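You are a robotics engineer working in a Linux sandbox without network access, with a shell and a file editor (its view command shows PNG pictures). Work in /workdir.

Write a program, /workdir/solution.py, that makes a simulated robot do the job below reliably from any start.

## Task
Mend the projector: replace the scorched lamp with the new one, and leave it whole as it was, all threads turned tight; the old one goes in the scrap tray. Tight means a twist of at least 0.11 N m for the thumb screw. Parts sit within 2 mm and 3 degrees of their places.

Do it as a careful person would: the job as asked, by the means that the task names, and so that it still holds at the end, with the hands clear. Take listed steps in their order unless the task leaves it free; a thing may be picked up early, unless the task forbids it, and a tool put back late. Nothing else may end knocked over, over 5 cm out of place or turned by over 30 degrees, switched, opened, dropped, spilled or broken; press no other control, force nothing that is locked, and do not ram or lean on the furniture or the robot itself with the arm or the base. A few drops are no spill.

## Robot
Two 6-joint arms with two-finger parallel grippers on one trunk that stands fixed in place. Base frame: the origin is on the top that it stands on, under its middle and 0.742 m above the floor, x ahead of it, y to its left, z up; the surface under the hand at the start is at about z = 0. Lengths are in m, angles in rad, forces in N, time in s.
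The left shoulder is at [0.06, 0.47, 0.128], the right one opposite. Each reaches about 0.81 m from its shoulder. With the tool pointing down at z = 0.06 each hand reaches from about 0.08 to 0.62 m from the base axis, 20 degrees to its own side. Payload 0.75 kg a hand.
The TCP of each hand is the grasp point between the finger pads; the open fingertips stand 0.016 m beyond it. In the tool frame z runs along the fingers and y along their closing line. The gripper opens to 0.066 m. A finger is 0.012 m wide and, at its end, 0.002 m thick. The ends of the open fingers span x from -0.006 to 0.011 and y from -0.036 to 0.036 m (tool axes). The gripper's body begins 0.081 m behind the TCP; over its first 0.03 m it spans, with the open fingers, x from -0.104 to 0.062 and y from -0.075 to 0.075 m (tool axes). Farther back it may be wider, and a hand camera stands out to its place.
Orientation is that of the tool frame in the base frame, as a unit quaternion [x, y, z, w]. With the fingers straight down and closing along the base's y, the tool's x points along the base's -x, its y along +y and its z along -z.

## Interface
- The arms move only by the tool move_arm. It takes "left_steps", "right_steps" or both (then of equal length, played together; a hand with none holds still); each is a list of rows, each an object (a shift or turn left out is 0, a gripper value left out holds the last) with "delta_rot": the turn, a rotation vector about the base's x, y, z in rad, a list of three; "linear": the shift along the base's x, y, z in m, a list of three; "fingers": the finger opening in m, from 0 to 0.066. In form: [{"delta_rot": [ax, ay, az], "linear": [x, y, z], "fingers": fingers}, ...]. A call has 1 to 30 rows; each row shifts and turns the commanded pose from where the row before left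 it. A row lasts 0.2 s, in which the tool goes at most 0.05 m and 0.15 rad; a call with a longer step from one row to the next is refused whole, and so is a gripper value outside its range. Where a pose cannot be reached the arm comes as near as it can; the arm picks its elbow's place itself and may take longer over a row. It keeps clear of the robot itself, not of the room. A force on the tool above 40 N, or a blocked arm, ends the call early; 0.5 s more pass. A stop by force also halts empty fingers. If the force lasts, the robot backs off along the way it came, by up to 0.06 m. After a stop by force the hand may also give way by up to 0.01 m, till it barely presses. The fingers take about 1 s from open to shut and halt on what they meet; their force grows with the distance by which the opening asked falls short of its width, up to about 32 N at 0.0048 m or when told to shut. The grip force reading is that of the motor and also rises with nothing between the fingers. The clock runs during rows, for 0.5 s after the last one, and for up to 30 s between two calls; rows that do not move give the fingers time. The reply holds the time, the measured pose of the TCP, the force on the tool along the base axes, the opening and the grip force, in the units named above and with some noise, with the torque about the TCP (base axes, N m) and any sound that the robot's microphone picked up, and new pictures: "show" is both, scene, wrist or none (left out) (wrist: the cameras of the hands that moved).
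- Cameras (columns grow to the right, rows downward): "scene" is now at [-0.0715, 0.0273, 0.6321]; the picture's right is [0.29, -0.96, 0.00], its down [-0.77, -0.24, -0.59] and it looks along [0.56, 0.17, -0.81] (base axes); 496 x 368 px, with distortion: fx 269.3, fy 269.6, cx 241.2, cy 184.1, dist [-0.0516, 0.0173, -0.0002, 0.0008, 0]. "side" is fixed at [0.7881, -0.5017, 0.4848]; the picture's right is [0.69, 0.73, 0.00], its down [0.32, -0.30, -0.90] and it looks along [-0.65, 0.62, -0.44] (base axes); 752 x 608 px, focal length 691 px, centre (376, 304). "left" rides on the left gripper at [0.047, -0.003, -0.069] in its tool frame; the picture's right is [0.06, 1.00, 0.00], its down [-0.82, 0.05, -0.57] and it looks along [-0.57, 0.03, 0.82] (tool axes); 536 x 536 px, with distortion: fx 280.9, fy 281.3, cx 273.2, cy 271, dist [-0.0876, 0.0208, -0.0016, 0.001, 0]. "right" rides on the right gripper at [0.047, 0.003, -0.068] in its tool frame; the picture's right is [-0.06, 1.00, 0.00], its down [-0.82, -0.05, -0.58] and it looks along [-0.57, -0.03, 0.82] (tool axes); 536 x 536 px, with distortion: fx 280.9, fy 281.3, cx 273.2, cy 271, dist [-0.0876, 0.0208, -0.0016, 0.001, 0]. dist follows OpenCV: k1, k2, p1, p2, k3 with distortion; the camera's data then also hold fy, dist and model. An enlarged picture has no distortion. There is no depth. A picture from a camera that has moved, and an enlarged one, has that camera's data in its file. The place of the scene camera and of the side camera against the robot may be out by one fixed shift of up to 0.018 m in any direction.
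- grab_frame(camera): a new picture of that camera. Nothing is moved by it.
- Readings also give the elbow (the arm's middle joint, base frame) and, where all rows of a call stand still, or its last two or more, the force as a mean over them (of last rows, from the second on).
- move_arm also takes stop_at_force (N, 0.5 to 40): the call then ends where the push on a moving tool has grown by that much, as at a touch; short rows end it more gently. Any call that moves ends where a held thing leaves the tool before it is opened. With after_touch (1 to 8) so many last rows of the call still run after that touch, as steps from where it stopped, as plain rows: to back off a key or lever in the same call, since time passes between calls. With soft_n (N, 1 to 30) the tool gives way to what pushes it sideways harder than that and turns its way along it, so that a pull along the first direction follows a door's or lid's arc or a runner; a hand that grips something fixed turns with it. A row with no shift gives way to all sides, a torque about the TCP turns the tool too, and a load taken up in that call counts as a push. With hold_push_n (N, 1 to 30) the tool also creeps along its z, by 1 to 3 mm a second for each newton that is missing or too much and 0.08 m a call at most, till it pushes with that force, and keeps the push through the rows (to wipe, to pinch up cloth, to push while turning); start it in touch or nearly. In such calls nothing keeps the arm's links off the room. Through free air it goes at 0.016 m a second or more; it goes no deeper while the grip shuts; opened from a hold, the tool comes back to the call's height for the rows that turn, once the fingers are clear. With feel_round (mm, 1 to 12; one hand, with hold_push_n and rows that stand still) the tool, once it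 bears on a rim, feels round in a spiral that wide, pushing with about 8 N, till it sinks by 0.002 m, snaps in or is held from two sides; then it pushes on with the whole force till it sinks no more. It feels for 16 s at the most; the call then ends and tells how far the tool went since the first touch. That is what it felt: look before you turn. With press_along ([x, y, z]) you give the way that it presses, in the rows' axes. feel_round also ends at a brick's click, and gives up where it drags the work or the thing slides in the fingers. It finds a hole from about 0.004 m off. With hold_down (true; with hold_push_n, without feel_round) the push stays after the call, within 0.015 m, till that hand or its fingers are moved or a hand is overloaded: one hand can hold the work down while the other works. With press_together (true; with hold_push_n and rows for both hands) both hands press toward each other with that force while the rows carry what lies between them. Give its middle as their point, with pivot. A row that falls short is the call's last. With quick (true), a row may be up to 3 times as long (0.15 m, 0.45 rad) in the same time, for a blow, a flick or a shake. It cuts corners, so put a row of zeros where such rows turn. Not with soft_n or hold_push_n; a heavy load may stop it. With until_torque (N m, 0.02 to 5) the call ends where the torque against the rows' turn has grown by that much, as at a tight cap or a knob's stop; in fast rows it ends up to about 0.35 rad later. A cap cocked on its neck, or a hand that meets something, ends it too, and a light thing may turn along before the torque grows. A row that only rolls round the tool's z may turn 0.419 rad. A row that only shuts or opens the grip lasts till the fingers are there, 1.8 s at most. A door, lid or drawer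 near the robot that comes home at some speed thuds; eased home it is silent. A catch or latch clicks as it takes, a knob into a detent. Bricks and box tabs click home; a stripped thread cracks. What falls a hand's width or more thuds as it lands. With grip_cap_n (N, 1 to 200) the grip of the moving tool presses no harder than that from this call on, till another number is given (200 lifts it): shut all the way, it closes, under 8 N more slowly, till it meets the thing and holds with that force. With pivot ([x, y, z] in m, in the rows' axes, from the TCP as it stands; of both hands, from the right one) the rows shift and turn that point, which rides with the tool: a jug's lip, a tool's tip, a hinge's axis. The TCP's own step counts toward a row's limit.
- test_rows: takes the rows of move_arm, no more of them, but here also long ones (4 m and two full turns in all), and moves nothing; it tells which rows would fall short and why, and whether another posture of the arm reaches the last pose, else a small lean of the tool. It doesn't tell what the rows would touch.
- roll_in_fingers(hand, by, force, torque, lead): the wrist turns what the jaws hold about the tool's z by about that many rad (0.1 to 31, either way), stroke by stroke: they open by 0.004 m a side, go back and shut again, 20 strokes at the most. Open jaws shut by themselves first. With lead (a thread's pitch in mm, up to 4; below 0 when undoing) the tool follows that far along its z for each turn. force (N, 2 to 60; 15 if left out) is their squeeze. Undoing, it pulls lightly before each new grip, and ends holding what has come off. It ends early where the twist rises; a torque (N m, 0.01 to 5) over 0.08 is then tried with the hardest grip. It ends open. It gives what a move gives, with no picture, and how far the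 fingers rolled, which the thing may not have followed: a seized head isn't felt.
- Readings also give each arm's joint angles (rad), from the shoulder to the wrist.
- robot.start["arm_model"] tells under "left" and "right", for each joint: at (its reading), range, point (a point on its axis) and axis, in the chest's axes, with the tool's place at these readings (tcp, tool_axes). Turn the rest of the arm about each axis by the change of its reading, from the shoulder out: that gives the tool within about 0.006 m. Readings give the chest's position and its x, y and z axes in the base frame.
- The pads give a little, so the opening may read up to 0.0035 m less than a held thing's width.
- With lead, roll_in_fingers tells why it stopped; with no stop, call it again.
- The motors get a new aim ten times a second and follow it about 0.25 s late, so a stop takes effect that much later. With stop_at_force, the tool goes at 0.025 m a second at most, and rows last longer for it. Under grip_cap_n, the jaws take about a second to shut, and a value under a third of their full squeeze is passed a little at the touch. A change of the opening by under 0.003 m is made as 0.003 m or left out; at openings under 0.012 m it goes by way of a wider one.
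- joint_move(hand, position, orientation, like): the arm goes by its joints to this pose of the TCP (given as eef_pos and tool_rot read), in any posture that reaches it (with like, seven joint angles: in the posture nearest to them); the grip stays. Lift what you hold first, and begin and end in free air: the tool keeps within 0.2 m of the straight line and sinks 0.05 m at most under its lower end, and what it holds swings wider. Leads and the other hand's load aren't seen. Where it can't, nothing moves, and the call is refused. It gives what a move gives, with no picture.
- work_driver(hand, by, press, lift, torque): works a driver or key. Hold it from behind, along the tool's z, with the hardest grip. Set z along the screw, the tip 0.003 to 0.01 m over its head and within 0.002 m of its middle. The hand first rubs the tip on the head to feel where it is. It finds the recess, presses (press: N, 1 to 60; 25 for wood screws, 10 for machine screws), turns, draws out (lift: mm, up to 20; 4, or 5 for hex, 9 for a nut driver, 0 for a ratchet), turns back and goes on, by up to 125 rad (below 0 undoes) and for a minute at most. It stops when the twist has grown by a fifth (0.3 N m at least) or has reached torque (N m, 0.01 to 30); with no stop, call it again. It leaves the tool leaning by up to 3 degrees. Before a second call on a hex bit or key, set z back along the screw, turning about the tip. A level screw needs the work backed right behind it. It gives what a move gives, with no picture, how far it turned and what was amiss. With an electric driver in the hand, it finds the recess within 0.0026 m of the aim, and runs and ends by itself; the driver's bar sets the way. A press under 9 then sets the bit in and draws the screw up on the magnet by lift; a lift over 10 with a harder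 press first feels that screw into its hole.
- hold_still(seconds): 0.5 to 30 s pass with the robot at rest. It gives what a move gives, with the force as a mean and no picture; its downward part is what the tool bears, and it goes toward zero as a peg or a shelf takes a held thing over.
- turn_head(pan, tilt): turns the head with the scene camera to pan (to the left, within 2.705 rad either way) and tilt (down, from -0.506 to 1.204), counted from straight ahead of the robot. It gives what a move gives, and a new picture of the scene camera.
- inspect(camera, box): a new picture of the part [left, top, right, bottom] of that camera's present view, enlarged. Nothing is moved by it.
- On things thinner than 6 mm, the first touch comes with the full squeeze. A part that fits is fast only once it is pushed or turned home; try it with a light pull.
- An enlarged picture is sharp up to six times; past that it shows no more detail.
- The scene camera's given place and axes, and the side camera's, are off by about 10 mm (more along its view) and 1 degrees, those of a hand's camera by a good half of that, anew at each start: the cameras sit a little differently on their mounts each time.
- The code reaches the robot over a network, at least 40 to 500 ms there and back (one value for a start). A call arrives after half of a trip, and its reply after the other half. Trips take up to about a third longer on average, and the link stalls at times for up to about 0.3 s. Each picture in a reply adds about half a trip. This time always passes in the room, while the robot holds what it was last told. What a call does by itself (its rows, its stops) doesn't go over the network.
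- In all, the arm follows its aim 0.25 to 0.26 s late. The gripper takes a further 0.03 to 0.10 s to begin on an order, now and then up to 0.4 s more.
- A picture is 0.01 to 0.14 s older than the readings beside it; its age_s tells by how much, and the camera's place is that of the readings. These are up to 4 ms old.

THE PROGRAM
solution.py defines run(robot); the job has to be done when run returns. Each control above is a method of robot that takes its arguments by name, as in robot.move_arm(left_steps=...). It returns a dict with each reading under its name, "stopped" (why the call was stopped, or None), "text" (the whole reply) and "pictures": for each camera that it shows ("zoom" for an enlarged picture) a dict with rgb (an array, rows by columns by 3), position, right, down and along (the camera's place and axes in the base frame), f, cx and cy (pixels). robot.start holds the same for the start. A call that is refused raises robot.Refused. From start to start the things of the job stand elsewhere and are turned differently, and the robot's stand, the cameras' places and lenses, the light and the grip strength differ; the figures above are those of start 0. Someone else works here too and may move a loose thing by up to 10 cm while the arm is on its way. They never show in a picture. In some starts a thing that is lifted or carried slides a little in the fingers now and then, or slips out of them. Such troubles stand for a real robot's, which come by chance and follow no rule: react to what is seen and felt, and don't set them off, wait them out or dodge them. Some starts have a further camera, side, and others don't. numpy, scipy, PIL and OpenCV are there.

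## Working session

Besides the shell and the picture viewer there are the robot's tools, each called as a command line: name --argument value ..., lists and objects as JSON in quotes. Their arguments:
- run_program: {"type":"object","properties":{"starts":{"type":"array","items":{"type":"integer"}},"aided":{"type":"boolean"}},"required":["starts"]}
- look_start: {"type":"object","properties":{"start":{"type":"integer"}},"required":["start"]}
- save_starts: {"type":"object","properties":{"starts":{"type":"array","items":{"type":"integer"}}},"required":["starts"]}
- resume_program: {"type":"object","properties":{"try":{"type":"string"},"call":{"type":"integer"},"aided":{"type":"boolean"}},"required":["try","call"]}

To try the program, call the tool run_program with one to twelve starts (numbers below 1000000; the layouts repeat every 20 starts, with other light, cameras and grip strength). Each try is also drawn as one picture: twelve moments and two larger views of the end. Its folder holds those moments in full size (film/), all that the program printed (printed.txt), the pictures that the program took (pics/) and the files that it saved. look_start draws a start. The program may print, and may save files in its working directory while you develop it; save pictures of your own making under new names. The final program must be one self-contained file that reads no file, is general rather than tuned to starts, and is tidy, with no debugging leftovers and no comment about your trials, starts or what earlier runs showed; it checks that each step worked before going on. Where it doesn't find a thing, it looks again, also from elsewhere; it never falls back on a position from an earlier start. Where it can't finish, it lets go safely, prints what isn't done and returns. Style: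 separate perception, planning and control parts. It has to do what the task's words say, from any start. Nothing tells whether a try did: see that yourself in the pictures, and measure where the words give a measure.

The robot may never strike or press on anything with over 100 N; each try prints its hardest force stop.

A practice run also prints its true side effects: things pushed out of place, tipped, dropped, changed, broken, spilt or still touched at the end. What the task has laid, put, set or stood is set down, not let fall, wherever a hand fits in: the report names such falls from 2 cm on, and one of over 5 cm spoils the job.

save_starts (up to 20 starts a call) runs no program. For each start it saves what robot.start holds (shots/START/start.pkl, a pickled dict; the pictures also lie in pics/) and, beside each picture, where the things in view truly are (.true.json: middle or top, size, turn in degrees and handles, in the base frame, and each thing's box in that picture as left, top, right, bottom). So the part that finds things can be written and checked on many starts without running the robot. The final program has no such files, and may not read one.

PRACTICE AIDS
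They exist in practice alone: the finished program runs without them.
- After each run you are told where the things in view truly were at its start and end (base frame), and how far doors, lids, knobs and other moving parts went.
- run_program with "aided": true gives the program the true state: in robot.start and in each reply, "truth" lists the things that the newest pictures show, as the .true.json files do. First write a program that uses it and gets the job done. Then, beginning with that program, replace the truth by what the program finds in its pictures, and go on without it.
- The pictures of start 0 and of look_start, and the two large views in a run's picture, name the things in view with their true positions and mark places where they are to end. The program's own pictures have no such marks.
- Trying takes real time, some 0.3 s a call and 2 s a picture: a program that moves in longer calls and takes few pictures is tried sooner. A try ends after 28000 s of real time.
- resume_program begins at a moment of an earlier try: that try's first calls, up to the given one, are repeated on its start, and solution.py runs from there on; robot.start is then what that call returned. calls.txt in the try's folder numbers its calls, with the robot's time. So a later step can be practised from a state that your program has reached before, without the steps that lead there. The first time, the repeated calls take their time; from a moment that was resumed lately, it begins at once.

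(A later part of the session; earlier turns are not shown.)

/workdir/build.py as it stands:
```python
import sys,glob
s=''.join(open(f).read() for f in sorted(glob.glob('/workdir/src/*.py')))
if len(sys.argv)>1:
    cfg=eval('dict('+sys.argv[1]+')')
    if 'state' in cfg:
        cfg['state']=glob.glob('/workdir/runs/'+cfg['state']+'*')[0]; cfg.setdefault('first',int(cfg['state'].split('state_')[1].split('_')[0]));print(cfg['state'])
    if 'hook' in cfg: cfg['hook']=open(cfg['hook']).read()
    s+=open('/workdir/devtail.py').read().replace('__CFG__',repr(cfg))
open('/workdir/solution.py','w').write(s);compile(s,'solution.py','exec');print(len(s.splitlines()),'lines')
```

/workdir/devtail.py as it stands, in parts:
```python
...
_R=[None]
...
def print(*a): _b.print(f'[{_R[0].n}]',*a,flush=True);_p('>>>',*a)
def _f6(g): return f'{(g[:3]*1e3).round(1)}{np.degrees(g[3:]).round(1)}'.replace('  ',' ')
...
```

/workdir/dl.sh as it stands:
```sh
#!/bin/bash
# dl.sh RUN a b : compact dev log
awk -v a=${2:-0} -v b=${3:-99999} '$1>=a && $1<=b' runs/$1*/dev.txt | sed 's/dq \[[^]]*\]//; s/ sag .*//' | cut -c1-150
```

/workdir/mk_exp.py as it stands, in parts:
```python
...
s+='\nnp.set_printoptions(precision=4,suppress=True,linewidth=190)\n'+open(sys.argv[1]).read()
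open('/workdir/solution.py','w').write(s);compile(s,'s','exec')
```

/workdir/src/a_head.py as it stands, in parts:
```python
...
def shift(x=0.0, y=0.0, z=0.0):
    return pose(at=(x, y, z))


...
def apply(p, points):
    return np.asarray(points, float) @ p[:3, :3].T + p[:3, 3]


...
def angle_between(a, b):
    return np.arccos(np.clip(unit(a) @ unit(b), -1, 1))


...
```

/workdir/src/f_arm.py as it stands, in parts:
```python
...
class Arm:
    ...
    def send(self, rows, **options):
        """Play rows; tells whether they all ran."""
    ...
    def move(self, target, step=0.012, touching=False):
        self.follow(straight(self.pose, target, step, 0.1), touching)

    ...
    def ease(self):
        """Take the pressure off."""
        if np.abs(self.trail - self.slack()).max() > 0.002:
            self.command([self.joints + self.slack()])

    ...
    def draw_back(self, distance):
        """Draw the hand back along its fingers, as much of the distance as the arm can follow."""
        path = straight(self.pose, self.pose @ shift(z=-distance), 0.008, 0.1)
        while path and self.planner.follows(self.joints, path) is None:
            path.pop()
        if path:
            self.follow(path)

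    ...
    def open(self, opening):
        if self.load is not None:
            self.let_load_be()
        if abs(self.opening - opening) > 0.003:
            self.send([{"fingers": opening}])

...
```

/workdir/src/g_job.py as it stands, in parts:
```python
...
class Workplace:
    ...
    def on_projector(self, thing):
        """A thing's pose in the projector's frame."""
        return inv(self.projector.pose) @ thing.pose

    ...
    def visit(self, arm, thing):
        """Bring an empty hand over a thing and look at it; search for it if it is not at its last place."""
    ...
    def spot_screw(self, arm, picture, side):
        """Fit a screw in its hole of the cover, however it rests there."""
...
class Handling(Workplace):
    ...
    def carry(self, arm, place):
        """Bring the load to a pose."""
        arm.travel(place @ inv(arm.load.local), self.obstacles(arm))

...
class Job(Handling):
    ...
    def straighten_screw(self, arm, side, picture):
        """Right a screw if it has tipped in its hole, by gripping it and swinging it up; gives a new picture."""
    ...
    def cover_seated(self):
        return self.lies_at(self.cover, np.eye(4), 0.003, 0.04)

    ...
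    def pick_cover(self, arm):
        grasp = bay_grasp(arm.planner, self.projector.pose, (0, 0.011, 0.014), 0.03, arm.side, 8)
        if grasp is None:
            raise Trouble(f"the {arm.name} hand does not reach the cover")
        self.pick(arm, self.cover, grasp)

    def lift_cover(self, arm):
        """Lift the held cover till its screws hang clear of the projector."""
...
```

View /tmp/m.png

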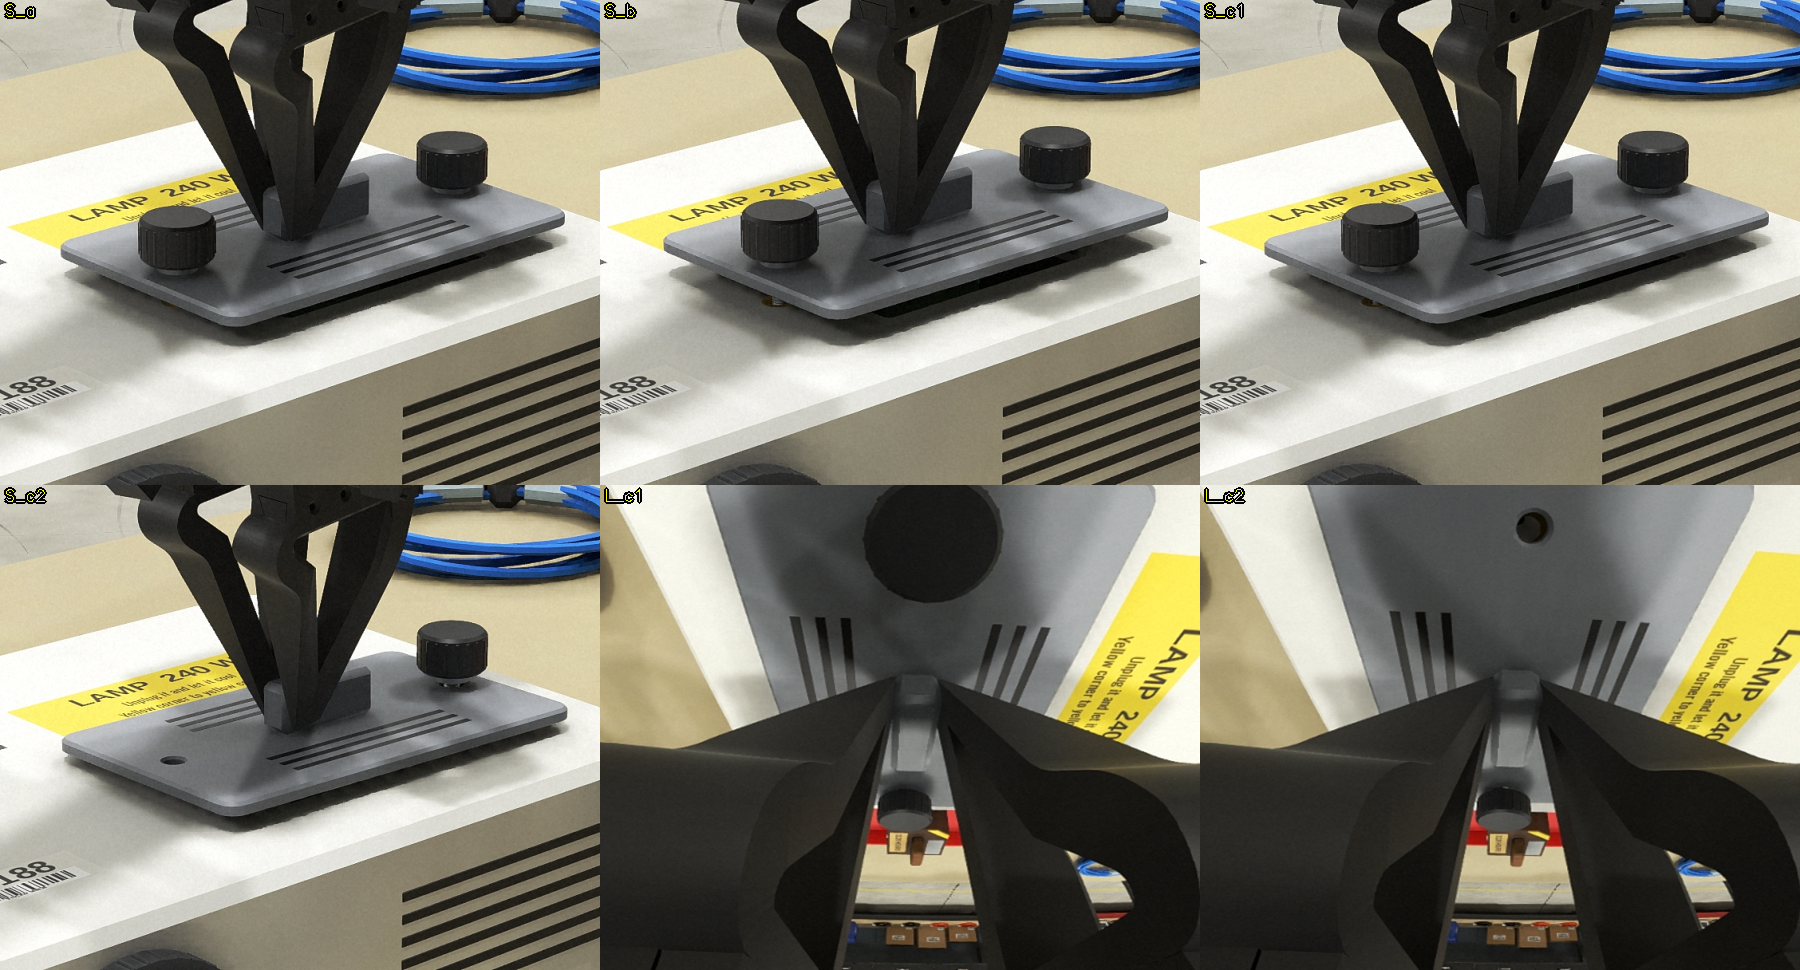

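```bash
cd /workdir && ./dl.sh 033_start33 0 200 | grep -i "screw\|STEP" | cut -c1-90; cat > x_eject.py <<'EOF'
import numpy as np, cv2
V=__V__
def run(robot):
    def look(tag):
        r=robot.grab_frame(camera='left')
        print(tag,[(t['name'][-5:],t.get('centre'),t.get('tilt'),t.get('yaw')) for t in r['truth'] if t['name'] in('lamp cover','thumb screw')])
    def go(x,y,z,**k):
        r=robot.move_arm(left_steps=[{'linear':[x*1e-3,y*1e-3,z*1e-3]},{}],**k);print('  ',r['left_eef_pos'],r['left_wrist_force'],r['left_grip_width'],r.get('heard'));look('')
    look('a')
    exec(V)
EOF
cat > xv.py <<'EOF'
import sys
open('/workdir/solution.py','w').write(open(sys.argv[1]).read().replace('__V__',repr(sys.argv[2])))
EOF
python3 xv.py x_eject.py "for k in range(5): go(0,0,-1.5)"
```

```text
   0     0 STEP 0 find the projector
   5    17 STEP 1 stand the new lamp up
  54   115 STEP 2 undo the left screw
  57   122   spot screw 1 0.82/23 [-0. -0.1 -0.7][-0.3 0.2 0. ]
  60   127   screw 1 20.46
  74   149   screw 1 21.23
  85   168   screw 1 21.96
  92   181   screw 1 22.81
 100   196   screw 1 23.41
 108   211   screw 1 24.19
 116   226   screw 1 24.93
 131   250   screw 1 25.09
 141   268   screw 1 25.56
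 154   290   screw 1 25.57
 156   293 STEP 3 undo the right screw
 161   310   spot screw -1 1.00/26 [ 0.4 -0.2 1. ][-0.7 -1.3 0. ]
 164   316   screw -1 20.6
 179   339   screw -1 21.44
 186   352   screw -1 22.31
 194   366   screw -1 22.99
```

resume_program --try "033_start33" --call 378 --aided true

```text
start 33: the program ran to its end; ended at 692 s after 11 calls; force stops 0; side effects: svc cover is still touched; picture: runs/035_start33/film.png
truly, at the start (base frame, m): lamp cover middle [0.221, -0.052, 0.115], turned -90.0 degrees; new lamp middle [0.08, 0.242, 0.03], turned -12.0 degrees; thumb screw middle [0.221, 0.004, 0.113], turned -90.0 degrees; thumb screw middle [0.221, -0.108, 0.113], turned -90.0 degrees; scrap tray top [0.24, -0.31, 0.004], turned -90.0 degrees; white projector middle [0.25, 0.0, 0.054], turned -90.0 degrees; scrap tray middle [0.24, -0.31, 0.014], turned -90.0 degrees; leaflet middle [0.559, 0.127, 0.133], turned -77.0 degrees
truly, at the end (base frame, m): lamp cover middle [0.222, -0.052, 0.116], turned -90.0 degrees; new lamp middle [0.221, -0.052, 0.065], turned -90.0 degrees; thumb screw middle [0.221, 0.004, 0.117], turned -39.0 degrees; thumb screw middle [0.221, -0.108, 0.117], turned 1.0 degrees; scorched lamp middle [0.242, -0.309, 0.043], turned -90.0 degrees; scrap tray top [0.24, -0.31, 0.004], turned -90.0 degrees; white projector middle [0.25, 0.0, 0.054], turned -90.0 degrees; scrap tray middle [0.24, -0.31, 0.014], turned -90.0 degrees; coiled network cable middle [0.61, -0.52, 0.01], turned -50.0 degrees; leaflet middle [0.559, 0.127, 0.133], turned -77.0 degrees
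a [('cover', [0.222, -0.051, 0.122], 0, -90.0), ('screw', [0.221, 0.004, 0.119], 0, -39.0), ('screw', [0.221, -0.108, 0.119], 0, 1.0)]
   [0.2257, -0.0366, 0.1343] [1.0, -2.8, 2.6] 0.011 None
 [('cover', [0.222, -0.051, 0.121], 0, -90.0), ('screw', [0.221, 0.004, 0.119], 0, -39.0), ('screw', [0.221, -0.108, 0.119], 0, 1.0)]
   [0.2254, -0.0361, 0.1323] [0.5, 0.4, 2.0] 0.011 None
 [('cover', [0.222, -0.051, 0.119], 0, -90.0), ('screw', [0.221, 0.004, 0.117], 0, -39.0), ('screw', [0.221, -0.108, 0.117], 0, 1.0)]
   [0.2258, -0.0367, 0.1315] [0.8, -2.6, 2.5] 0.011 None
 [('cover', [0.222, -0.051, 0.119], 0, -90.0), ('screw', [0.221, 0.004, 0.117], 0, -39.0), ('screw', [0.221, -0.108, 0.117], 0, 1.0)]
   [0.2259, -0.0366, 0.1305] [-1.0, -1.7, 3.0] 0.011 None
 [('cover', [0.222, -0.052, 0.118], 0, -90.0), ('screw', [0.221, 0.004, 0.117], 0, -39.0), ('screw', [0.221, -0.108, 0.117], 0, 1.0)]
   [0.2255, -0.0371, 0.1294] [1.3, -0.1, 2.0] 0.011 None
 [('cover', [0.222, -0.052, 0.116], 0, -90.0), ('screw', [0.221, 0.004, 0.117], 0, -39.0), ('screw', [0.221, -0.108, 0.117], 0, 1.0)]
```

```bash
cd /workdir && python3 xv.py x_eject.py "
go(0,0,-4)
for k in range(6): go(0,0,-1.5)"
```

```text
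(no output)
```

resume_program --try "033_start33" --call 379 --aided true

```text
start 33: the program ran to its end; ended at 697 s after 15 calls; force stops 0; side effects: svc cover is still touched; picture: runs/036_start33/film.png
truly, at the start (base frame, m): lamp cover middle [0.221, -0.052, 0.115], turned -90.0 degrees; new lamp middle [0.08, 0.242, 0.03], turned -12.0 degrees; thumb screw middle [0.221, 0.004, 0.113], turned -90.0 degrees; thumb screw middle [0.221, -0.108, 0.113], turned -90.0 degrees; scrap tray top [0.24, -0.31, 0.004], turned -90.0 degrees; white projector middle [0.25, 0.0, 0.054], turned -90.0 degrees; scrap tray middle [0.24, -0.31, 0.014], turned -90.0 degrees; leaflet middle [0.559, 0.127, 0.133], turned -77.0 degrees
truly, at the end (base frame, m): lamp cover middle [0.221, -0.053, 0.117], turned -91.0 degrees; new lamp middle [0.221, -0.051, 0.065], turned -90.0 degrees; thumb screw middle [0.227, 0.009, 0.119], turned -18.0 degrees; thumb screw middle [0.221, -0.107, 0.117], turned 0.0 degrees; scorched lamp middle [0.242, -0.309, 0.043], turned -90.0 degrees; scrap tray top [0.24, -0.31, 0.004], turned -90.0 degrees; white projector middle [0.25, 0.001, 0.054], turned -90.0 degrees; scrap tray middle [0.24, -0.31, 0.014], turned -90.0 degrees; coiled network cable middle [0.61, -0.52, 0.01], turned -50.0 degrees; leaflet middle [0.559, 0.127, 0.133], turned -77.0 degrees
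a [('cover', [0.221, -0.052, 0.124], 0, -90.0), ('screw', [0.22, 0.004, 0.121], 0, -39.0), ('screw', [0.22, -0.108, 0.12], 0, 1.0)]
   [0.2251, -0.038, 0.1353] [0.5, -0.8, 1.5] 0.011 None
 [('cover', [0.221, -0.053, 0.122], 0, -90.0), ('screw', [0.221, 0.003, 0.12], 0, -39.0), ('screw', [0.221, -0.108, 0.119], 0, 2.0)]
   [0.2245, -0.0394, 0.1343] [1.6, -5.1, 4.9] 0.011 None
 [('cover', [0.221, -0.05, 0.119], 1, -90.0), ('screw', [0.22, 0.007, 0.119], 5, -65.0), ('screw', [0.221, -0.108, 0.117], 0, 1.0)]
   [0.2246, -0.0394, 0.1336] [1.9, -3.7, 5.9] 0.011 None
 [('cover', [0.221, -0.05, 0.118], 1, -90.0), ('screw', [0.221, 0.006, 0.12], 7, -65.0), ('screw', [0.221, -0.108, 0.117], 0, 1.0)]
   [0.2247, -0.04, 0.1329] [0.9, 1.0, 4.7] 0.011 None
 [('cover', [0.221, -0.05, 0.118], 1, -90.0), ('screw', [0.221, 0.006, 0.12], 8, -65.0), ('screw', [0.221, -0.108, 0.117], 0, 1.0)]
   [0.2246, -0.0401, 0.1322] [1.2, -4.6, 7.6] 0.011 None
 [('cover', [0.221, -0.05, 0.117], 1, -90.0), ('screw', [0.221, 0.006, 0.12], 8, -65.0), ('screw', [0.221, -0.108, 0.117], 0, 1.0)]
   [0.2248, -0.0417, 0.1322] [2.2, -4.6, 7.0] 0.011 None
 [('cover', [0.221, -0.053, 0.118], 0, -91.0), ('screw', [0.227, 0.009, 0.119], 29, -18.0), ('screw', [0.221, -0.107, 0.117], 0, 0.0)]
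   [0.2248, -0.0417, 0.132] [1.4, -5.8, 8.9] 0.011 None
 [('cover', [0.221, -0.053, 0.117], 1, -91.0), ('screw', [0.227, 0.009, 0.119], 31, -18.0), ('screw', [0.221, -0.107, 0.117], 0, 0.0)]
```

```bash
cd /workdir && python3 xv.py x_eject.py "
go(0,-1.5,0)
go(0,-1.5,0)
for k in range(5): go(0,0,-1.5)"
```

```text
(no output)
```

resume_program --try "033_start33" --call 378 --aided true

```text
start 33: the program ran to its end; ended at 696 s after 15 calls; force stops 0; side effects: svc cover is still touched; picture: runs/037_start33/film.png
truly, at the start (base frame, m): lamp cover middle [0.221, -0.052, 0.115], turned -90.0 degrees; new lamp middle [0.08, 0.242, 0.03], turned -12.0 degrees; thumb screw middle [0.221, 0.004, 0.113], turned -90.0 degrees; thumb screw middle [0.221, -0.108, 0.113], turned -90.0 degrees; scrap tray top [0.24, -0.31, 0.004], turned -90.0 degrees; white projector middle [0.25, 0.0, 0.054], turned -90.0 degrees; scrap tray middle [0.24, -0.31, 0.014], turned -90.0 degrees; leaflet middle [0.559, 0.127, 0.133], turned -77.0 degrees
truly, at the end (base frame, m): lamp cover middle [0.221, -0.053, 0.118], turned -90.0 degrees; new lamp middle [0.221, -0.052, 0.065], turned -90.0 degrees; thumb screw middle [0.221, 0.004, 0.117], turned -38.0 degrees; thumb screw middle [0.221, -0.108, 0.117], turned 2.0 degrees; scorched lamp middle [0.242, -0.309, 0.043], turned -90.0 degrees; scrap tray top [0.24, -0.31, 0.004], turned -90.0 degrees; white projector middle [0.25, 0.0, 0.054], turned -90.0 degrees; scrap tray middle [0.24, -0.31, 0.014], turned -90.0 degrees; coiled network cable middle [0.61, -0.52, 0.01], turned -50.0 degrees; leaflet middle [0.559, 0.127, 0.133], turned -77.0 degrees
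a [('cover', [0.222, -0.051, 0.122], 0, -90.0), ('screw', [0.221, 0.004, 0.119], 0, -39.0), ('screw', [0.221, -0.108, 0.119], 0, 1.0)]
   [0.2257, -0.0363, 0.1345] [-2.2, 6.5, -0.8] 0.011 None
 [('cover', [0.222, -0.051, 0.122], 0, -90.0), ('screw', [0.221, 0.004, 0.119], 0, -39.0), ('screw', [0.221, -0.108, 0.119], 0, 2.0)]
   [0.2259, -0.0375, 0.1329] [-3.2, 11.7, -4.6] 0.011 None
 [('cover', [0.222, -0.052, 0.12], 0, -90.0), ('screw', [0.221, 0.004, 0.117], 0, -38.0), ('screw', [0.221, -0.108, 0.117], 0, 2.0)]
   [0.2256, -0.0378, 0.1329] [0.1, 0.7, -0.2] 0.011 None
 [('cover', [0.222, -0.053, 0.12], 0, -90.0), ('screw', [0.221, 0.004, 0.117], 0, -38.0), ('screw', [0.221, -0.108, 0.117], 0, 2.0)]
   [0.2253, -0.0383, 0.1329] [0.0, 1.6, 2.5] 0.011 None
 [('cover', [0.221, -0.053, 0.12], 0, -90.0), ('screw', [0.221, 0.004, 0.117], 0, -38.0), ('screw', [0.221, -0.108, 0.117], 0, 2.0)]
   [0.2255, -0.0385, 0.1324] [-1.8, 7.2, 2.6] 0.011 None
 [('cover', [0.221, -0.053, 0.119], 0, -90.0), ('screw', [0.221, 0.004, 0.117], 0, -38.0), ('screw', [0.221, -0.108, 0.117], 0, 2.0)]
   [0.2253, -0.0382, 0.1307] [-0.1, 1.1, 7.5] 0.011 None
 [('cover', [0.221, -0.053, 0.118], 0, -90.0), ('screw', [0.221, 0.004, 0.117], 0, -38.0), ('screw', [0.221, -0.108, 0.117], 0, 2.0)]
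   [0.2253, -0.0381, 0.1307] [-0.4, 4.8, 5.7] 0.011 None
 [('cover', [0.221, -0.053, 0.118], 0, -90.0), ('screw', [0.221, 0.004, 0.117], 0, -38.0), ('screw', [0.221, -0.108, 0.117], 0, 2.0)]
```

```bash
cd /workdir && cat h_tap.py; cat h_free.py; ls runs/033_start*/state_7*; python3 xv.py x_eject.py "
r=robot.move_arm(left_steps=[{'fingers':0.028}]);print(r.get('heard'))
look('open')"
```

```text
def experiment(job):
    arm,cover,P=job.left,job.cover,job.projector
    job.pick_cover(arm)
    job.carry(arm,shift(z=.022)@P.pose)
    TIP=np.array([0,0,-.008])
    def look(tag,hang):
        pic=job.sight(arm,cover,P);out=[];im=None
        for side,s in job.screws.items():
            v=job.view_of(arm,pic,s);hole=cover.pose@shift(0,side*SCREW_Y,-.002)
            if hang:
                f=refine([v],SCREW,hole,[.001,.001,.0001,.001,.001,.001]);s.put(f.pose,cover)
            g=search([v],SCREW,[s.pose@shift(z=z) for z in(0,.002,.004)],[.002,.002,.004,.05,.05,.001],0)
            im=_draw(v,SCREW,g.pose,1.5,gamma=.6,im=im)
            out.append(f"tip{(apply(inv(P.pose)@s.pose,TIP)-[0,side*SCREW_Y,0])*1e3} free {g.share:.2f}/{g.count:.0f}{_f6(gap(np.eye(4),inv(s.pose)@g.pose))}"+(f" off{(inv(hole)@s.pose)[:2,3]*1e3}" if hang else ''))
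        cv2.imwrite(f'tap_{_R[0].n}.jpg',im)
        _p(tag,' | '.join(out))
    def target(h):
        a,b=[apply(job.screws[s].local,TIP) for s in(1,-1)]
        F=pose(at=(a+b)/2)@turn(Z*(heading(a-b)-np.pi/2))
        return P.pose@shift(z=h)@inv(F)@inv(cover.local)
    def rows(*ws): arm.send([{'linear':list(map(float,w[:3])),'delta_rot':list(map(float,w[3:]))} for w in ws])
    np.set_printoptions(precision=1)
    look('high',True);arm.move(target(.006));look('high',True);arm.move(target(.002));look('hover',True)
    for i in range(7):
        arm.move(target(.007));arm.move(target(.0015));look('A hover',True)
        arm.move(target(-.003),touching=False);look('A tap  ',False)
    arm.move(target(.007));arm.move(target(.0015));look('hover',True)
    fix=gap(arm.pose,target(.0015));down=np.array([0,0,-1,0,0,0.]);side=np.array([.0025,0,0,0,0,0]);depth=0
    for i in range(10):
        rows(fix-(.008+depth)*down+side,0*down,.004*down-side,.004*down);look('B hover',True)
        fix=.7*gap(arm.pose,target(.0015));depth=.0045
        rows(depth*down);look('B tap  ',False)
    arm.move(target(.008));look('high',True)
    _dump(job,f'7_{_R[0].n}')
    raise SystemExit
if k==7: experiment(job)
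def experiment(job):
    side=-1
    arm=job.screw_arm(side)
    def hand(): return (job.on_projector(arm)[:3,3]-[0,side*SCREW_Y,0])*1e3
    for i in range(16):
        h0=hand();h=job.wind_back(arm,side,-1);h1=hand();n=_R[0].n
        job.grip_screw(arm,side,h,20)
        out=[f'{h0} back {h1} grip({_R[0].n-n}) {hand()}']
        for part in(.5,1):
            ok=arm.roll(-arm.room_to_roll(-1)*part)
            out.append(f"op {arm.opening*1e3:.1f} {hand()} {np.degrees(arm.pose[:2,2])}")
            if i>6: pic=arm.picture();cv2.imwrite(f'free_{i:02d}_{part}.jpg',(255*(pic.rgb[:,:,::-1]/255.)**.55).astype('u1'))
        _p(' | '.join(out))
        arm.open(.036)
    raise SystemExit
np.set_printoptions(precision=1)
if k==3: experiment(job)
runs/033_start27/state_7_324.pkl
runs/033_start29/state_7_285.pkl
runs/033_start30/state_7_301.pkl
runs/033_start31/state_7_359.pkl
runs/033_start32/state_7_374.pkl
runs/033_start33/state_7_352.pkl
runs/033_start33/state_7_390.pkl
runs/033_start33/state_7_392.pkl
runs/033_start33/state_7_394.pkl
runs/033_start33/state_7_396.pkl
runs/033_start34/state_7_302.pkl
```

resume_program --try "033_start33" --call 379 --aided true

```text
start 33: the program ran to its end; ended at 687 s after 3 calls; force stops 0; side effects: none; picture: runs/038_start33/film.png
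truly, at the start (base frame, m): lamp cover middle [0.221, -0.052, 0.115], turned -90.0 degrees; new lamp middle [0.08, 0.242, 0.03], turned -12.0 degrees; thumb screw middle [0.221, 0.004, 0.113], turned -90.0 degrees; thumb screw middle [0.221, -0.108, 0.113], turned -90.0 degrees; scrap tray top [0.24, -0.31, 0.004], turned -90.0 degrees; white projector middle [0.25, 0.0, 0.054], turned -90.0 degrees; scrap tray middle [0.24, -0.31, 0.014], turned -90.0 degrees; leaflet middle [0.559, 0.127, 0.133], turned -77.0 degrees
truly, at the end (base frame, m): lamp cover middle [0.221, -0.052, 0.115], turned -90.0 degrees; new lamp middle [0.221, -0.052, 0.065], turned -90.0 degrees; thumb screw middle [0.221, 0.004, 0.117], turned -38.0 degrees; thumb screw middle [0.221, -0.108, 0.117], turned 1.0 degrees; scorched lamp middle [0.242, -0.309, 0.043], turned -90.0 degrees; scrap tray top [0.24, -0.31, 0.004], turned -90.0 degrees; white projector middle [0.25, 0.0, 0.054], turned -90.0 degrees; scrap tray middle [0.24, -0.31, 0.014], turned -90.0 degrees; coiled network cable middle [0.61, -0.52, 0.01], turned -50.0 degrees; leaflet middle [0.559, 0.127, 0.133], turned -77.0 degrees
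a [('cover', [0.221, -0.052, 0.124], 0, -90.0), ('screw', [0.22, 0.004, 0.121], 0, -39.0), ('screw', [0.22, -0.108, 0.12], 0, 1.0)]
None
open [('cover', [0.221, -0.052, 0.115], 0, -90.0), ('screw', [0.221, 0.004, 0.117], 0, -38.0), ('screw', [0.221, -0.108, 0.117], 0, 1.0)]
```

```bash
cd /workdir && cat > h_drop.py <<'EOF'
def experiment(job):
    arm,cover,P=job.left,job.cover,job.projector
    rng=np.random.default_rng(_R[0].n)
    def truth():
        return [(t['name'][-5:],t.get('centre'),t.get('tilt')) for t in _R[0].last.get('truth',[]) if t['name'] in('lamp cover','thumb screw')]
    job.visit(arm,cover)
    for i in range(22):
        job.pick_cover(arm);job.lift_cover(arm)
        if i==0: job.carry(arm,shift(z=.022)@P.pose)
        a=rng.uniform(0,6.28);r=rng.uniform(0,1.8e-3)
        job.aim(arm,shift(r*np.cos(a),r*np.sin(a),SCREW_HANG+.002),SCREW_TIPS,.001,2)
        tips=(apply(job.on_projector(cover),SCREW_TIPS)*1e3-[[0,-56,0],[0,56,0]]).round(1)
        arm.open(.028);job.lay(cover,P.pose);arm.draw_back(.04)
        pic=job.visit(arm,cover);t=truth()
        out=[]
        for side in job.screws:
            s=job.spot_screw(arm,pic,side);out.append((round(np.degrees(angle_between(s.local[:3,2],Z))),round(apply(s.local,SCREW_NECK*Z)[2]*1e3,1)))
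        print(i,tips.tolist(),'off',np.hypot(*tips[:,:2].T).round(1),'->',job.cover_seated(),_f6(gap(np.eye(4),cover.local)),out,[(x[1][2],x[2]) for x in t])
        if any(o[0]>14 for o in out):
            try:
                for side in job.screws: pic=job.straighten_screw(arm,side,pic)
                print('   straightened')
            except Trouble as e: print('   ',e);break
    raise SystemExit
if k==7: experiment(job)
EOF
python3 build.py "halt=1,hook='h_drop.py',state='033_start33/state_7_352'"
```

```text
/workdir/runs/033_start33/state_7_352.pkl
2053 lines
```

resume_program --try "033_start33" --call 352 --aided true

```text
start 33: the program ran to its end; ended at 1226 s after 416 calls; force stops 0; side effects: none; picture: runs/039_start33/film.png
truly, at the start (base frame, m): lamp cover middle [0.221, -0.052, 0.115], turned -90.0 degrees; new lamp middle [0.08, 0.242, 0.03], turned -12.0 degrees; thumb screw middle [0.221, 0.004, 0.113], turned -90.0 degrees; thumb screw middle [0.221, -0.108, 0.113], turned -90.0 degrees; scrap tray top [0.24, -0.31, 0.004], turned -90.0 degrees; white projector middle [0.25, 0.0, 0.054], turned -90.0 degrees; scrap tray middle [0.24, -0.31, 0.014], turned -90.0 degrees; leaflet middle [0.559, 0.127, 0.133], turned -77.0 degrees
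truly, at the end (base frame, m): lamp cover middle [0.186, -0.024, 0.115], turned -102.0 degrees; new lamp middle [0.186, -0.024, 0.065], turned -102.0 degrees; thumb screw middle [0.198, 0.031, 0.117], turned -56.0 degrees; thumb screw middle [0.174, -0.078, 0.117], turned -1.0 degrees; scorched lamp middle [0.242, -0.309, 0.043], turned -90.0 degrees; scrap tray top [0.24, -0.31, 0.004], turned -90.0 degrees; white projector middle [0.226, 0.021, 0.054], turned -102.0 degrees; scrap tray middle [0.24, -0.31, 0.014], turned -90.0 degrees; coiled network cable middle [0.61, -0.52, 0.01], turned -50.0 degrees; leaflet middle [0.559, 0.127, 0.133], turned -77.0 degrees
[(1, np.float64(23.4)), (1, np.float64(25.2))] [(0.115, 0), (0.117, 0), (0.117, 0)]
[555] 9 [[-0.2, -1.0, 1.4], [-0.4, -1.0, 1.7]] off [1.  1.1] -> True [ 0.5 0.6 -1.3][-0.2 -0.8 0.5] [(1, np.float64(24.2)), (1, np.float64(25.6))] [(0.115, 0), (0.117, 0), (0.117, 0)]
[574] 10 [[1.8, 0.6, 1.6], [2.0, 0.6, 1.3]] off [1.9 2.1] -> True [ 0.4 0.5 -1.4][-0.1 -0.9 -0.4] [(1, np.float64(26.4)), (0, np.float64(25.8))] [(0.115, 0), (0.117, 0), (0.117, 0)]
[591] 11 [[1.1, 0.4, 0.9], [0.9, 0.4, 1.0]] off [1.2 1. ] -> True [ 0.2 0.3 -1.4][-0.2 -0.9 0.1] [(1, np.float64(26.6)), (1, np.float64(24.6))] [(0.115, 0), (0.117, 0), (0.117, 0)]
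[611] 12 [[0.4, 1.4, 3.6], [-0.3, 1.4, 3.1]] off [1.5 1.4] -> True [ 0.5 -0.1 -1.4][-0.2 -0.9 0.6] [(1, np.float64(26.4)), (0, np.float64(25.1))] [(0.115, 0), (0.117, 0), (0.117, 0)]
[631] 13 [[-1.2, -0.6, 0.2], [-0.8, -0.6, 1.3]] off [1.3 1. ] -> True [ 0.7 -0.6 -1.4][-0.2 -0.9 -0.4] [(1, np.float64(25.3)), (0, np.float64(25.2))] [(0.115, 0), (0.117, 0), (0.117, 0)]
[649] 14 [[0.8, -0.1, 0.7], [0.5, -0.1, 0.8]] off [0.8 0.5] -> True [ 0.5 -0.5 -1.5][-0.2 -0.9 -0.3] [(1, np.float64(24.1)), (1, np.float64(24.1))] [(0.115, 0), (0.117, 0), (0.117, 0)]
[665] 15 [[-0.0, 0.6, -0.0], [0.7, 0.6, 0.6]] off [0.6 0.9] -> True [ 0.5 0.3 -1.5][-0.2 -1. -0.4] [(1, np.float64(25.2)), (0, np.float64(26.0))] [(0.115, 0), (0.117, 0), (0.117, 0)]
[682] 16 [[0.9, -0.0, 0.2], [0.7, -0.0, 0.3]] off [0.9 0.7] -> True [ 0.8 -0.2 -1.5][-0.2 -1.  0.2] [(1, np.float64(26.4)), (0, np.float64(25.3))] [(0.115, 0), (0.117, 0), (0.117, 0)]
[701] 17 [[-1.1, 1.4, 2.0], [-0.3, 1.4, 1.8]] off [1.8 1.4] -> True [ 0.7 0.4 -1.5][-0.2 -0.9 0.6] [(1, np.float64(26.4)), (1, np.float64(25.6))] [(0.115, 0), (0.117, 0), (0.117, 0)]
[719] 18 [[-1.4, -0.4, 0.1], [-1.9, -0.4, 0.4]] off [1.5 1.9] -> True [ 0.1 -0.6 -1.5][-0.2 -1.  0.2] [(1, np.float64(25.4)), (0, np.float64(25.2))] [(0.115, 0), (0.117, 0), (0.117, 0)]
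[736] 19 [[1.2, -0.1, -0.3], [1.2, -0.1, 0.0]] off [1.2 1.2] -> True [ 0.1 -0.2 -1.5][-0.2 -0.9 -0. ] [(0, np.float64(25.5)), (0, np.float64(25.5))] [(0.115, 0), (0.117, 0), (0.117, 0)]
[752] 20 [[0.1, -0.4, 1.3], [0.1, -0.4, 1.5]] off [0.4 0.4] -> True [ 0.7 -0.4 -1.5][-0.2 -0.9 -0.2] [(0, np.float64(25.4)), (0, np.float64(25.3))] [(0.115, 0), (0.117, 0), (0.117, 0)]
[768] 21 [[1.3, -1.5, 0.2], [1.4, -1.5, 0.5]] off [2.  2.1] -> True [ 1. -0.3 -1.5][-0.2 -1. -0.2] [(1, np.float64(24.5)), (0, np.float64(25.3))] [(0.115, 0), (0.117, 0), (0.117, 0)]
[768] END t 1226 cpu 25
```

```bash
cd /workdir && sed 's/np.float64//g' runs/039_start33/printed.txt | cut -c1-170 | head -12
```

```text
[376] 0 [[0.7, 0.6, 0.8], [-0.2, 0.6, 1.0]] off [0.9 0.6] -> True [ 0.2 0.4 -1.2][-0.2 -0.8 0.2] [(1, (24.1)), (1, (25.6))] [(0.115, 0), (0.117, 0), (0.117, 0)]
[396] 1 [[0.1, -0.7, -1.9], [0.1, -0.7, -1.1]] off [0.7 0.7] -> True [ 0.1 0.3 -1.2][-0.2 -0.9 0.2] [(1, (24.4)), (0, (25.7))] [(0.115, 0), (0.117, 0), (0.117, 0)]
[419] 2 [[0.8, -0.4, 3.6], [0.8, -0.4, 3.6]] off [0.9 0.9] -> True [-0.  0.5 -1.2][-0.2 -0.9 -0.1] [(1, (24.4)), (0, (25.8))] [(0.115, 0), (0.117, 0), (0.117, 0)]
[438] 3 [[-0.4, -0.7, 1.0], [0.7, -0.7, 0.7]] off [0.8 1. ] -> True [ 0.  0.2 -1.2][-0.2 -0.8 0.6] [(0, (25.3)), (1, (25.3))] [(0.115, 0), (0.117, 0), (0.117, 0)]
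[458] 4 [[-0.6, 0.0, 6.3], [0.1, -0.0, 6.0]] off [0.6 0.1] -> True [-0.  0.2 -1.3][-0.2 -0.8 -0.4] [(0, (25.2)), (1, (25.6))] [(0.115, 0), (0.117, 0), (0.117, 0)]
[478] 5 [[0.3, -0.6, 0.8], [-0.6, -0.6, 1.5]] off [0.7 0.8] -> True [ 0.3 0. -1.3][-0.2 -0.9 0.1] [(1, (23.7)), (0, (25.3))] [(0.115, 0), (0.117, 0), (0.117, 0)]
[498] 6 [[0.0, 0.6, 3.3], [0.7, 0.6, 2.6]] off [0.6 0.9] -> True [ 0.2 0.5 -1.3][-0.2 -0.9 -0.1] [(1, (24.5)), (0, (25.8))] [(0.115, 0), (0.117, 0), (0.117, 0)]
[518] 7 [[-0.5, 2.1, 3.9], [-1.2, 2.1, 3.7]] off [2.2 2.4] -> True [ 0.8 -0.6 -1.4][-0.2 -0.9 0.2] [(1, (24.9)), (0, (24.7))] [(0.115, 0), (0.117, 0), (0.117, 0)]
[538] 8 [[1.1, -0.4, 2.6], [1.0, -0.4, 2.7]] off [1.2 1.1] -> True [ 0.4 -0.3 -1.3][-0.2 -0.9 -0.5] [(1, (23.4)), (1, (25.2))] [(0.115, 0), (0.117, 0), (0.117, 0)]
[555] 9 [[-0.2, -1.0, 1.4], [-0.4, -1.0, 1.7]] off [1.  1.1] -> True [ 0.5 0.6 -1.3][-0.2 -0.8 0.5] [(1, (24.2)), (1, (25.6))] [(0.115, 0), (0.117, 0), (0.117, 0)]
[574] 10 [[1.8, 0.6, 1.6], [2.0, 0.6, 1.3]] off [1.9 2.1] -> True [ 0.4 0.5 -1.4][-0.1 -0.9 -0.4] [(1, (26.4)), (0, (25.8))] [(0.115, 0), (0.117, 0), (0.117, 0)]
[591] 11 [[1.1, 0.4, 0.9], [0.9, 0.4, 1.0]] off [1.2 1. ] -> True [ 0.2 0.3 -1.4][-0.2 -0.9 0.1] [(1, (26.6)), (1, (24.6))] [(0.115, 0), (0.117, 0), (0.117, 0)]
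```

```bash
cd /workdir && python3 xv.py x_eject.py "
r=robot.move_arm(left_steps=[{'fingers':0.0},{},{}],grip_cap_n=2);print(r['left_grasp_force'],r['left_grip_width'],r['stopped'])
look('light')
go(0,0,-4)
for k in range(6): go(0,0,-1.5)"
```

```text
(no output)
```

resume_program --try "033_start33" --call 379 --aided true

```text
start 33: the program ran to its end; ended at 699 s after 17 calls; force stops 0; side effects: svc cover is still touched; picture: runs/040_start33/film.png
truly, at the start (base frame, m): lamp cover middle [0.221, -0.052, 0.115], turned -90.0 degrees; new lamp middle [0.08, 0.242, 0.03], turned -12.0 degrees; thumb screw middle [0.221, 0.004, 0.113], turned -90.0 degrees; thumb screw middle [0.221, -0.108, 0.113], turned -90.0 degrees; scrap tray top [0.24, -0.31, 0.004], turned -90.0 degrees; white projector middle [0.25, 0.0, 0.054], turned -90.0 degrees; scrap tray middle [0.24, -0.31, 0.014], turned -90.0 degrees; leaflet middle [0.559, 0.127, 0.133], turned -77.0 degrees
truly, at the end (base frame, m): lamp cover middle [0.221, -0.053, 0.117], turned -90.0 degrees; new lamp middle [0.221, -0.052, 0.065], turned -90.0 degrees; thumb screw middle [0.221, 0.004, 0.117], turned -35.0 degrees; thumb screw middle [0.221, -0.108, 0.117], turned -1.0 degrees; scorched lamp middle [0.242, -0.309, 0.043], turned -90.0 degrees; scrap tray top [0.24, -0.31, 0.004], turned -90.0 degrees; white projector middle [0.25, 0.0, 0.054], turned -90.0 degrees; scrap tray middle [0.24, -0.31, 0.014], turned -90.0 degrees; coiled network cable middle [0.61, -0.52, 0.01], turned -50.0 degrees; leaflet middle [0.559, 0.127, 0.133], turned -77.0 degrees
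a [('cover', [0.221, -0.052, 0.124], 0, -90.0), ('screw', [0.22, 0.004, 0.121], 0, -39.0), ('screw', [0.22, -0.108, 0.12], 0, 1.0)]
4.0 0.0118 None
light [('cover', [0.22, -0.051, 0.124], 1, -90.0), ('screw', [0.22, 0.004, 0.121], 1, -39.0), ('screw', [0.22, -0.108, 0.12], 1, 1.0)]
   [0.225, -0.0388, 0.1362] [0.0, -0.8, 2.1] 0.0118 None
 [('cover', [0.221, -0.054, 0.123], 0, -90.0), ('screw', [0.221, 0.003, 0.121], 0, -39.0), ('screw', [0.221, -0.109, 0.121], 0, 0.0)]
   [0.225, -0.0388, 0.1353] [1.1, -0.3, 2.2] 0.0118 None
 [('cover', [0.221, -0.054, 0.122], 0, -90.0), ('screw', [0.221, 0.003, 0.12], 0, -39.0), ('screw', [0.221, -0.109, 0.12], 0, 0.0)]
   [0.2251, -0.0389, 0.1321] [1.3, -0.7, 3.4] 0.0118 None
 [('cover', [0.221, -0.053, 0.119], 1, -90.0), ('screw', [0.221, 0.004, 0.117], 0, -35.0), ('screw', [0.221, -0.108, 0.117], 0, -1.0)]
   [0.225, -0.0385, 0.1306] [1.7, -1.4, 2.9] 0.0118 None
 [('cover', [0.221, -0.053, 0.118], 0, -90.0), ('screw', [0.221, 0.004, 0.117], 0, -35.0), ('screw', [0.221, -0.108, 0.117], 0, -1.0)]
   [0.225, -0.0386, 0.1306] [-0.2, 3.7, 3.1] 0.0118 None
 [('cover', [0.221, -0.053, 0.118], 0, -90.0), ('screw', [0.221, 0.004, 0.117], 0, -35.0), ('screw', [0.221, -0.108, 0.117], 0, -1.0)]
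   [0.225, -0.0386, 0.1304] [0.2, 1.3, 4.3] 0.0118 None
 [('cover', [0.221, -0.053, 0.118], 0, -90.0), ('screw', [0.221, 0.004, 0.117], 0, -35.0), ('screw', [0.221, -0.108, 0.117], 0, -1.0)]
   [0.2251, -0.0388, 0.1295] [0.5, 2.1, 3.7] 0.012 None
 [('cover', [0.221, -0.053, 0.117], 1, -90.0), ('screw', [0.221, 0.004, 0.117], 0, -35.0), ('screw', [0.221, -0.108, 0.117], 0, -1.0)]
```

```bash
cd /workdir && python3 - <<'EOF'
s=open('h_drop.py').read()
s=s.replace("        arm.open(.028);job.lay(cover,P.pose);arm.draw_back(.04)\n","""        arm.send([{'fingers':0.0}],grip_cap_n=2)
        arm.move(shift(z=-tips[:,2].mean()*1e-3-SCREW_HANG-.003)@arm.pose,.002,touching=True)
        low=(apply(job.on_projector(cover),SCREW_TIPS)*1e3-[[0,-56,0],[0,56,0]]).round(1)
        arm.ease();arm.open(.028);job.lay(cover,P.pose);arm.draw_back(.04)
""").replace("'->',job.cover_seated()","'low',low.tolist(),'->',job.cover_seated()").replace("_f6(gap(np.eye(4),cover.local)),out,[(x[1][2],x[2]) for x in t]","[x[2] for x in t],[x[1][2] for x in t]").replace("range(22)","range(24)")
open('h_light.py','w').write(s)
EOF
python3 build.py "halt=1,hook='h_light.py',state='033_start33/state_7_352'"
```

```text
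/workdir/runs/033_start33/state_7_352.pkl
2053 lines
```

resume_program --try "033_start33" --call 352 --aided true

```text
start 33: the program ran to its end; ended at 1119 s after 325 calls; force stops 0; side effects: none; picture: runs/041_start33/film.png
truly, at the start (base frame, m): lamp cover middle [0.221, -0.052, 0.115], turned -90.0 degrees; new lamp middle [0.08, 0.242, 0.03], turned -12.0 degrees; thumb screw middle [0.221, 0.004, 0.113], turned -90.0 degrees; thumb screw middle [0.221, -0.108, 0.113], turned -90.0 degrees; scrap tray top [0.24, -0.31, 0.004], turned -90.0 degrees; white projector middle [0.25, 0.0, 0.054], turned -90.0 degrees; scrap tray middle [0.24, -0.31, 0.014], turned -90.0 degrees; leaflet middle [0.559, 0.127, 0.133], turned -77.0 degrees
truly, at the end (base frame, m): lamp cover middle [0.199, -0.036, 0.115], turned -97.0 degrees; new lamp middle [0.2, -0.036, 0.065], turned -97.0 degrees; thumb screw middle [0.207, 0.019, 0.117], turned -17.0 degrees; thumb screw middle [0.196, -0.093, 0.117], turned 111.0 degrees; scorched lamp middle [0.242, -0.309, 0.043], turned -90.0 degrees; scrap tray top [0.24, -0.31, 0.004], turned -90.0 degrees; white projector middle [0.235, 0.012, 0.054], turned -97.0 degrees; scrap tray middle [0.24, -0.31, 0.014], turned -90.0 degrees; coiled network cable middle [0.61, -0.52, 0.01], turned -50.0 degrees; leaflet middle [0.559, 0.127, 0.133], turned -77.0 degrees
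[379] 0 [[0.6, 1.3, -3.7], [0.8, 1.3, -3.2]] off [1.4 1.5] low [[-0.1, 0.9, -11.9], [0.7, 0.9, -11.7]] -> True [0, 0, 0] [0.115, 0.117, 0.117]
[401] 1 [[0.2, -0.5, -0.6], [0.7, -0.5, 0.4]] off [0.5 0.9] low [[0.5, -1.5, -8.9], [0.4, -1.5, -9.4]] -> True [0, 0, 0] [0.115, 0.117, 0.117]
[423] 2 [[-0.1, -1.1, 4.8], [0.6, -1.1, 4.8]] off [1.1 1.3] low [[-0.7, -1.5, -9.0], [0.9, -1.6, -10.0]] -> True [0, 0, 0] [0.115, 0.117, 0.117]
[445] 3 [[1.6, -1.4, 4.6], [1.4, -1.4, 3.8]] off [2.1 2. ] low [[0.2, -1.6, -8.7], [0.9, -1.6, -9.9]] -> True [0, 0, 0] [0.115, 0.117, 0.117]
[468] 4 [[0.5, -0.2, 3.8], [1.0, -0.2, 3.2]] off [0.5 1. ] low [[0.4, -0.0, -9.0], [1.1, -0.0, -10.0]] -> True [0, 0, 0] [0.115, 0.117, 0.117]
[491] 5 [[-0.3, 0.5, 2.0], [-0.3, 0.5, 2.2]] off [0.6 0.6] low [[-0.4, 0.4, -8.7], [0.2, 0.4, -9.1]] -> True [0, 32, 0] [0.115, 0.119, 0.117]
[513]    straightened
[537] 6 [[-0.4, 1.9, -0.5], [0.4, 1.9, -0.1]] off [1.9 1.9] low [[-0.8, 1.3, -10.1], [0.3, 1.3, -10.0]] -> True [0, 0, 0] [0.115, 0.117, 0.117]
[563] 7 [[-0.0, 1.6, 4.2], [-0.1, 1.6, 3.8]] off [1.6 1.6] low [[0.4, 0.5, -8.3], [0.7, 0.5, -10.2]] -> True [0, 0, 0] [0.115, 0.117, 0.117]
[587] 8 [[0.4, -3.2, 5.0], [0.6, -3.2, 4.1]] off [3.2 3.3] low [[0.3, -1.4, -12.0], [0.9, -1.4, -12.9]] -> True [0, 34, 0] [0.115, 0.12, 0.117]
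[604]    straightened
[634] 9 [[0.2, -1.6, 3.0], [-0.2, -1.6, 2.7]] off [1.6 1.6] low [[0.9, -2.0, -10.8], [1.0, -2.0, -11.8]] -> True [0, 0, 0] [0.115, 0.117, 0.117]
[654] 10 [[1.1, -0.0, -0.7], [0.8, -0.0, 0.5]] off [1.1 0.8] low [[0.4, 0.2, -12.4], [0.8, 0.2, -12.3]] -> True [0, 0, 0] [0.115, 0.117, 0.117]
[677] 11 [[-0.2, -0.0, 4.7], [0.3, -0.0, 3.8]] off [0.2 0.3] low [[0.4, -0.3, -10.0], [0.9, -0.3, -10.9]] -> True [0, 0, 16] [0.115, 0.117, 0.117]
[677]     the right screw does not get upright
[677] END t 1118 cpu 19
```

```bash
cd /workdir && cat runs/041_start33/printed.txt | cut -c1-200
```

```text
[379] 0 [[0.6, 1.3, -3.7], [0.8, 1.3, -3.2]] off [1.4 1.5] low [[-0.1, 0.9, -11.9], [0.7, 0.9, -11.7]] -> True [0, 0, 0] [0.115, 0.117, 0.117]
[401] 1 [[0.2, -0.5, -0.6], [0.7, -0.5, 0.4]] off [0.5 0.9] low [[0.5, -1.5, -8.9], [0.4, -1.5, -9.4]] -> True [0, 0, 0] [0.115, 0.117, 0.117]
[423] 2 [[-0.1, -1.1, 4.8], [0.6, -1.1, 4.8]] off [1.1 1.3] low [[-0.7, -1.5, -9.0], [0.9, -1.6, -10.0]] -> True [0, 0, 0] [0.115, 0.117, 0.117]
[445] 3 [[1.6, -1.4, 4.6], [1.4, -1.4, 3.8]] off [2.1 2. ] low [[0.2, -1.6, -8.7], [0.9, -1.6, -9.9]] -> True [0, 0, 0] [0.115, 0.117, 0.117]
[468] 4 [[0.5, -0.2, 3.8], [1.0, -0.2, 3.2]] off [0.5 1. ] low [[0.4, -0.0, -9.0], [1.1, -0.0, -10.0]] -> True [0, 0, 0] [0.115, 0.117, 0.117]
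[491] 5 [[-0.3, 0.5, 2.0], [-0.3, 0.5, 2.2]] off [0.6 0.6] low [[-0.4, 0.4, -8.7], [0.2, 0.4, -9.1]] -> True [0, 32, 0] [0.115, 0.119, 0.117]
[513]    straightened
[537] 6 [[-0.4, 1.9, -0.5], [0.4, 1.9, -0.1]] off [1.9 1.9] low [[-0.8, 1.3, -10.1], [0.3, 1.3, -10.0]] -> True [0, 0, 0] [0.115, 0.117, 0.117]
[563] 7 [[-0.0, 1.6, 4.2], [-0.1, 1.6, 3.8]] off [1.6 1.6] low [[0.4, 0.5, -8.3], [0.7, 0.5, -10.2]] -> True [0, 0, 0] [0.115, 0.117, 0.117]
[587] 8 [[0.4, -3.2, 5.0], [0.6, -3.2, 4.1]] off [3.2 3.3] low [[0.3, -1.4, -12.0], [0.9, -1.4, -12.9]] -> True [0, 34, 0] [0.115, 0.12, 0.117]
[604]    straightened
[634] 9 [[0.2, -1.6, 3.0], [-0.2, -1.6, 2.7]] off [1.6 1.6] low [[0.9, -2.0, -10.8], [1.0, -2.0, -11.8]] -> True [0, 0, 0] [0.115, 0.117, 0.117]
[654] 10 [[1.1, -0.0, -0.7], [0.8, -0.0, 0.5]] off [1.1 0.8] low [[0.4, 0.2, -12.4], [0.8, 0.2, -12.3]] -> True [0, 0, 0] [0.115, 0.117, 0.117]
[677] 11 [[-0.2, -0.0, 4.7], [0.3, -0.0, 3.8]] off [0.2 0.3] low [[0.4, -0.3, -10.0], [0.9, -0.3, -10.9]] -> True [0, 0, 16] [0.115, 0.117, 0.117]
[677]     the right screw does not get upright
[677] END t 1118 cpu 19
```

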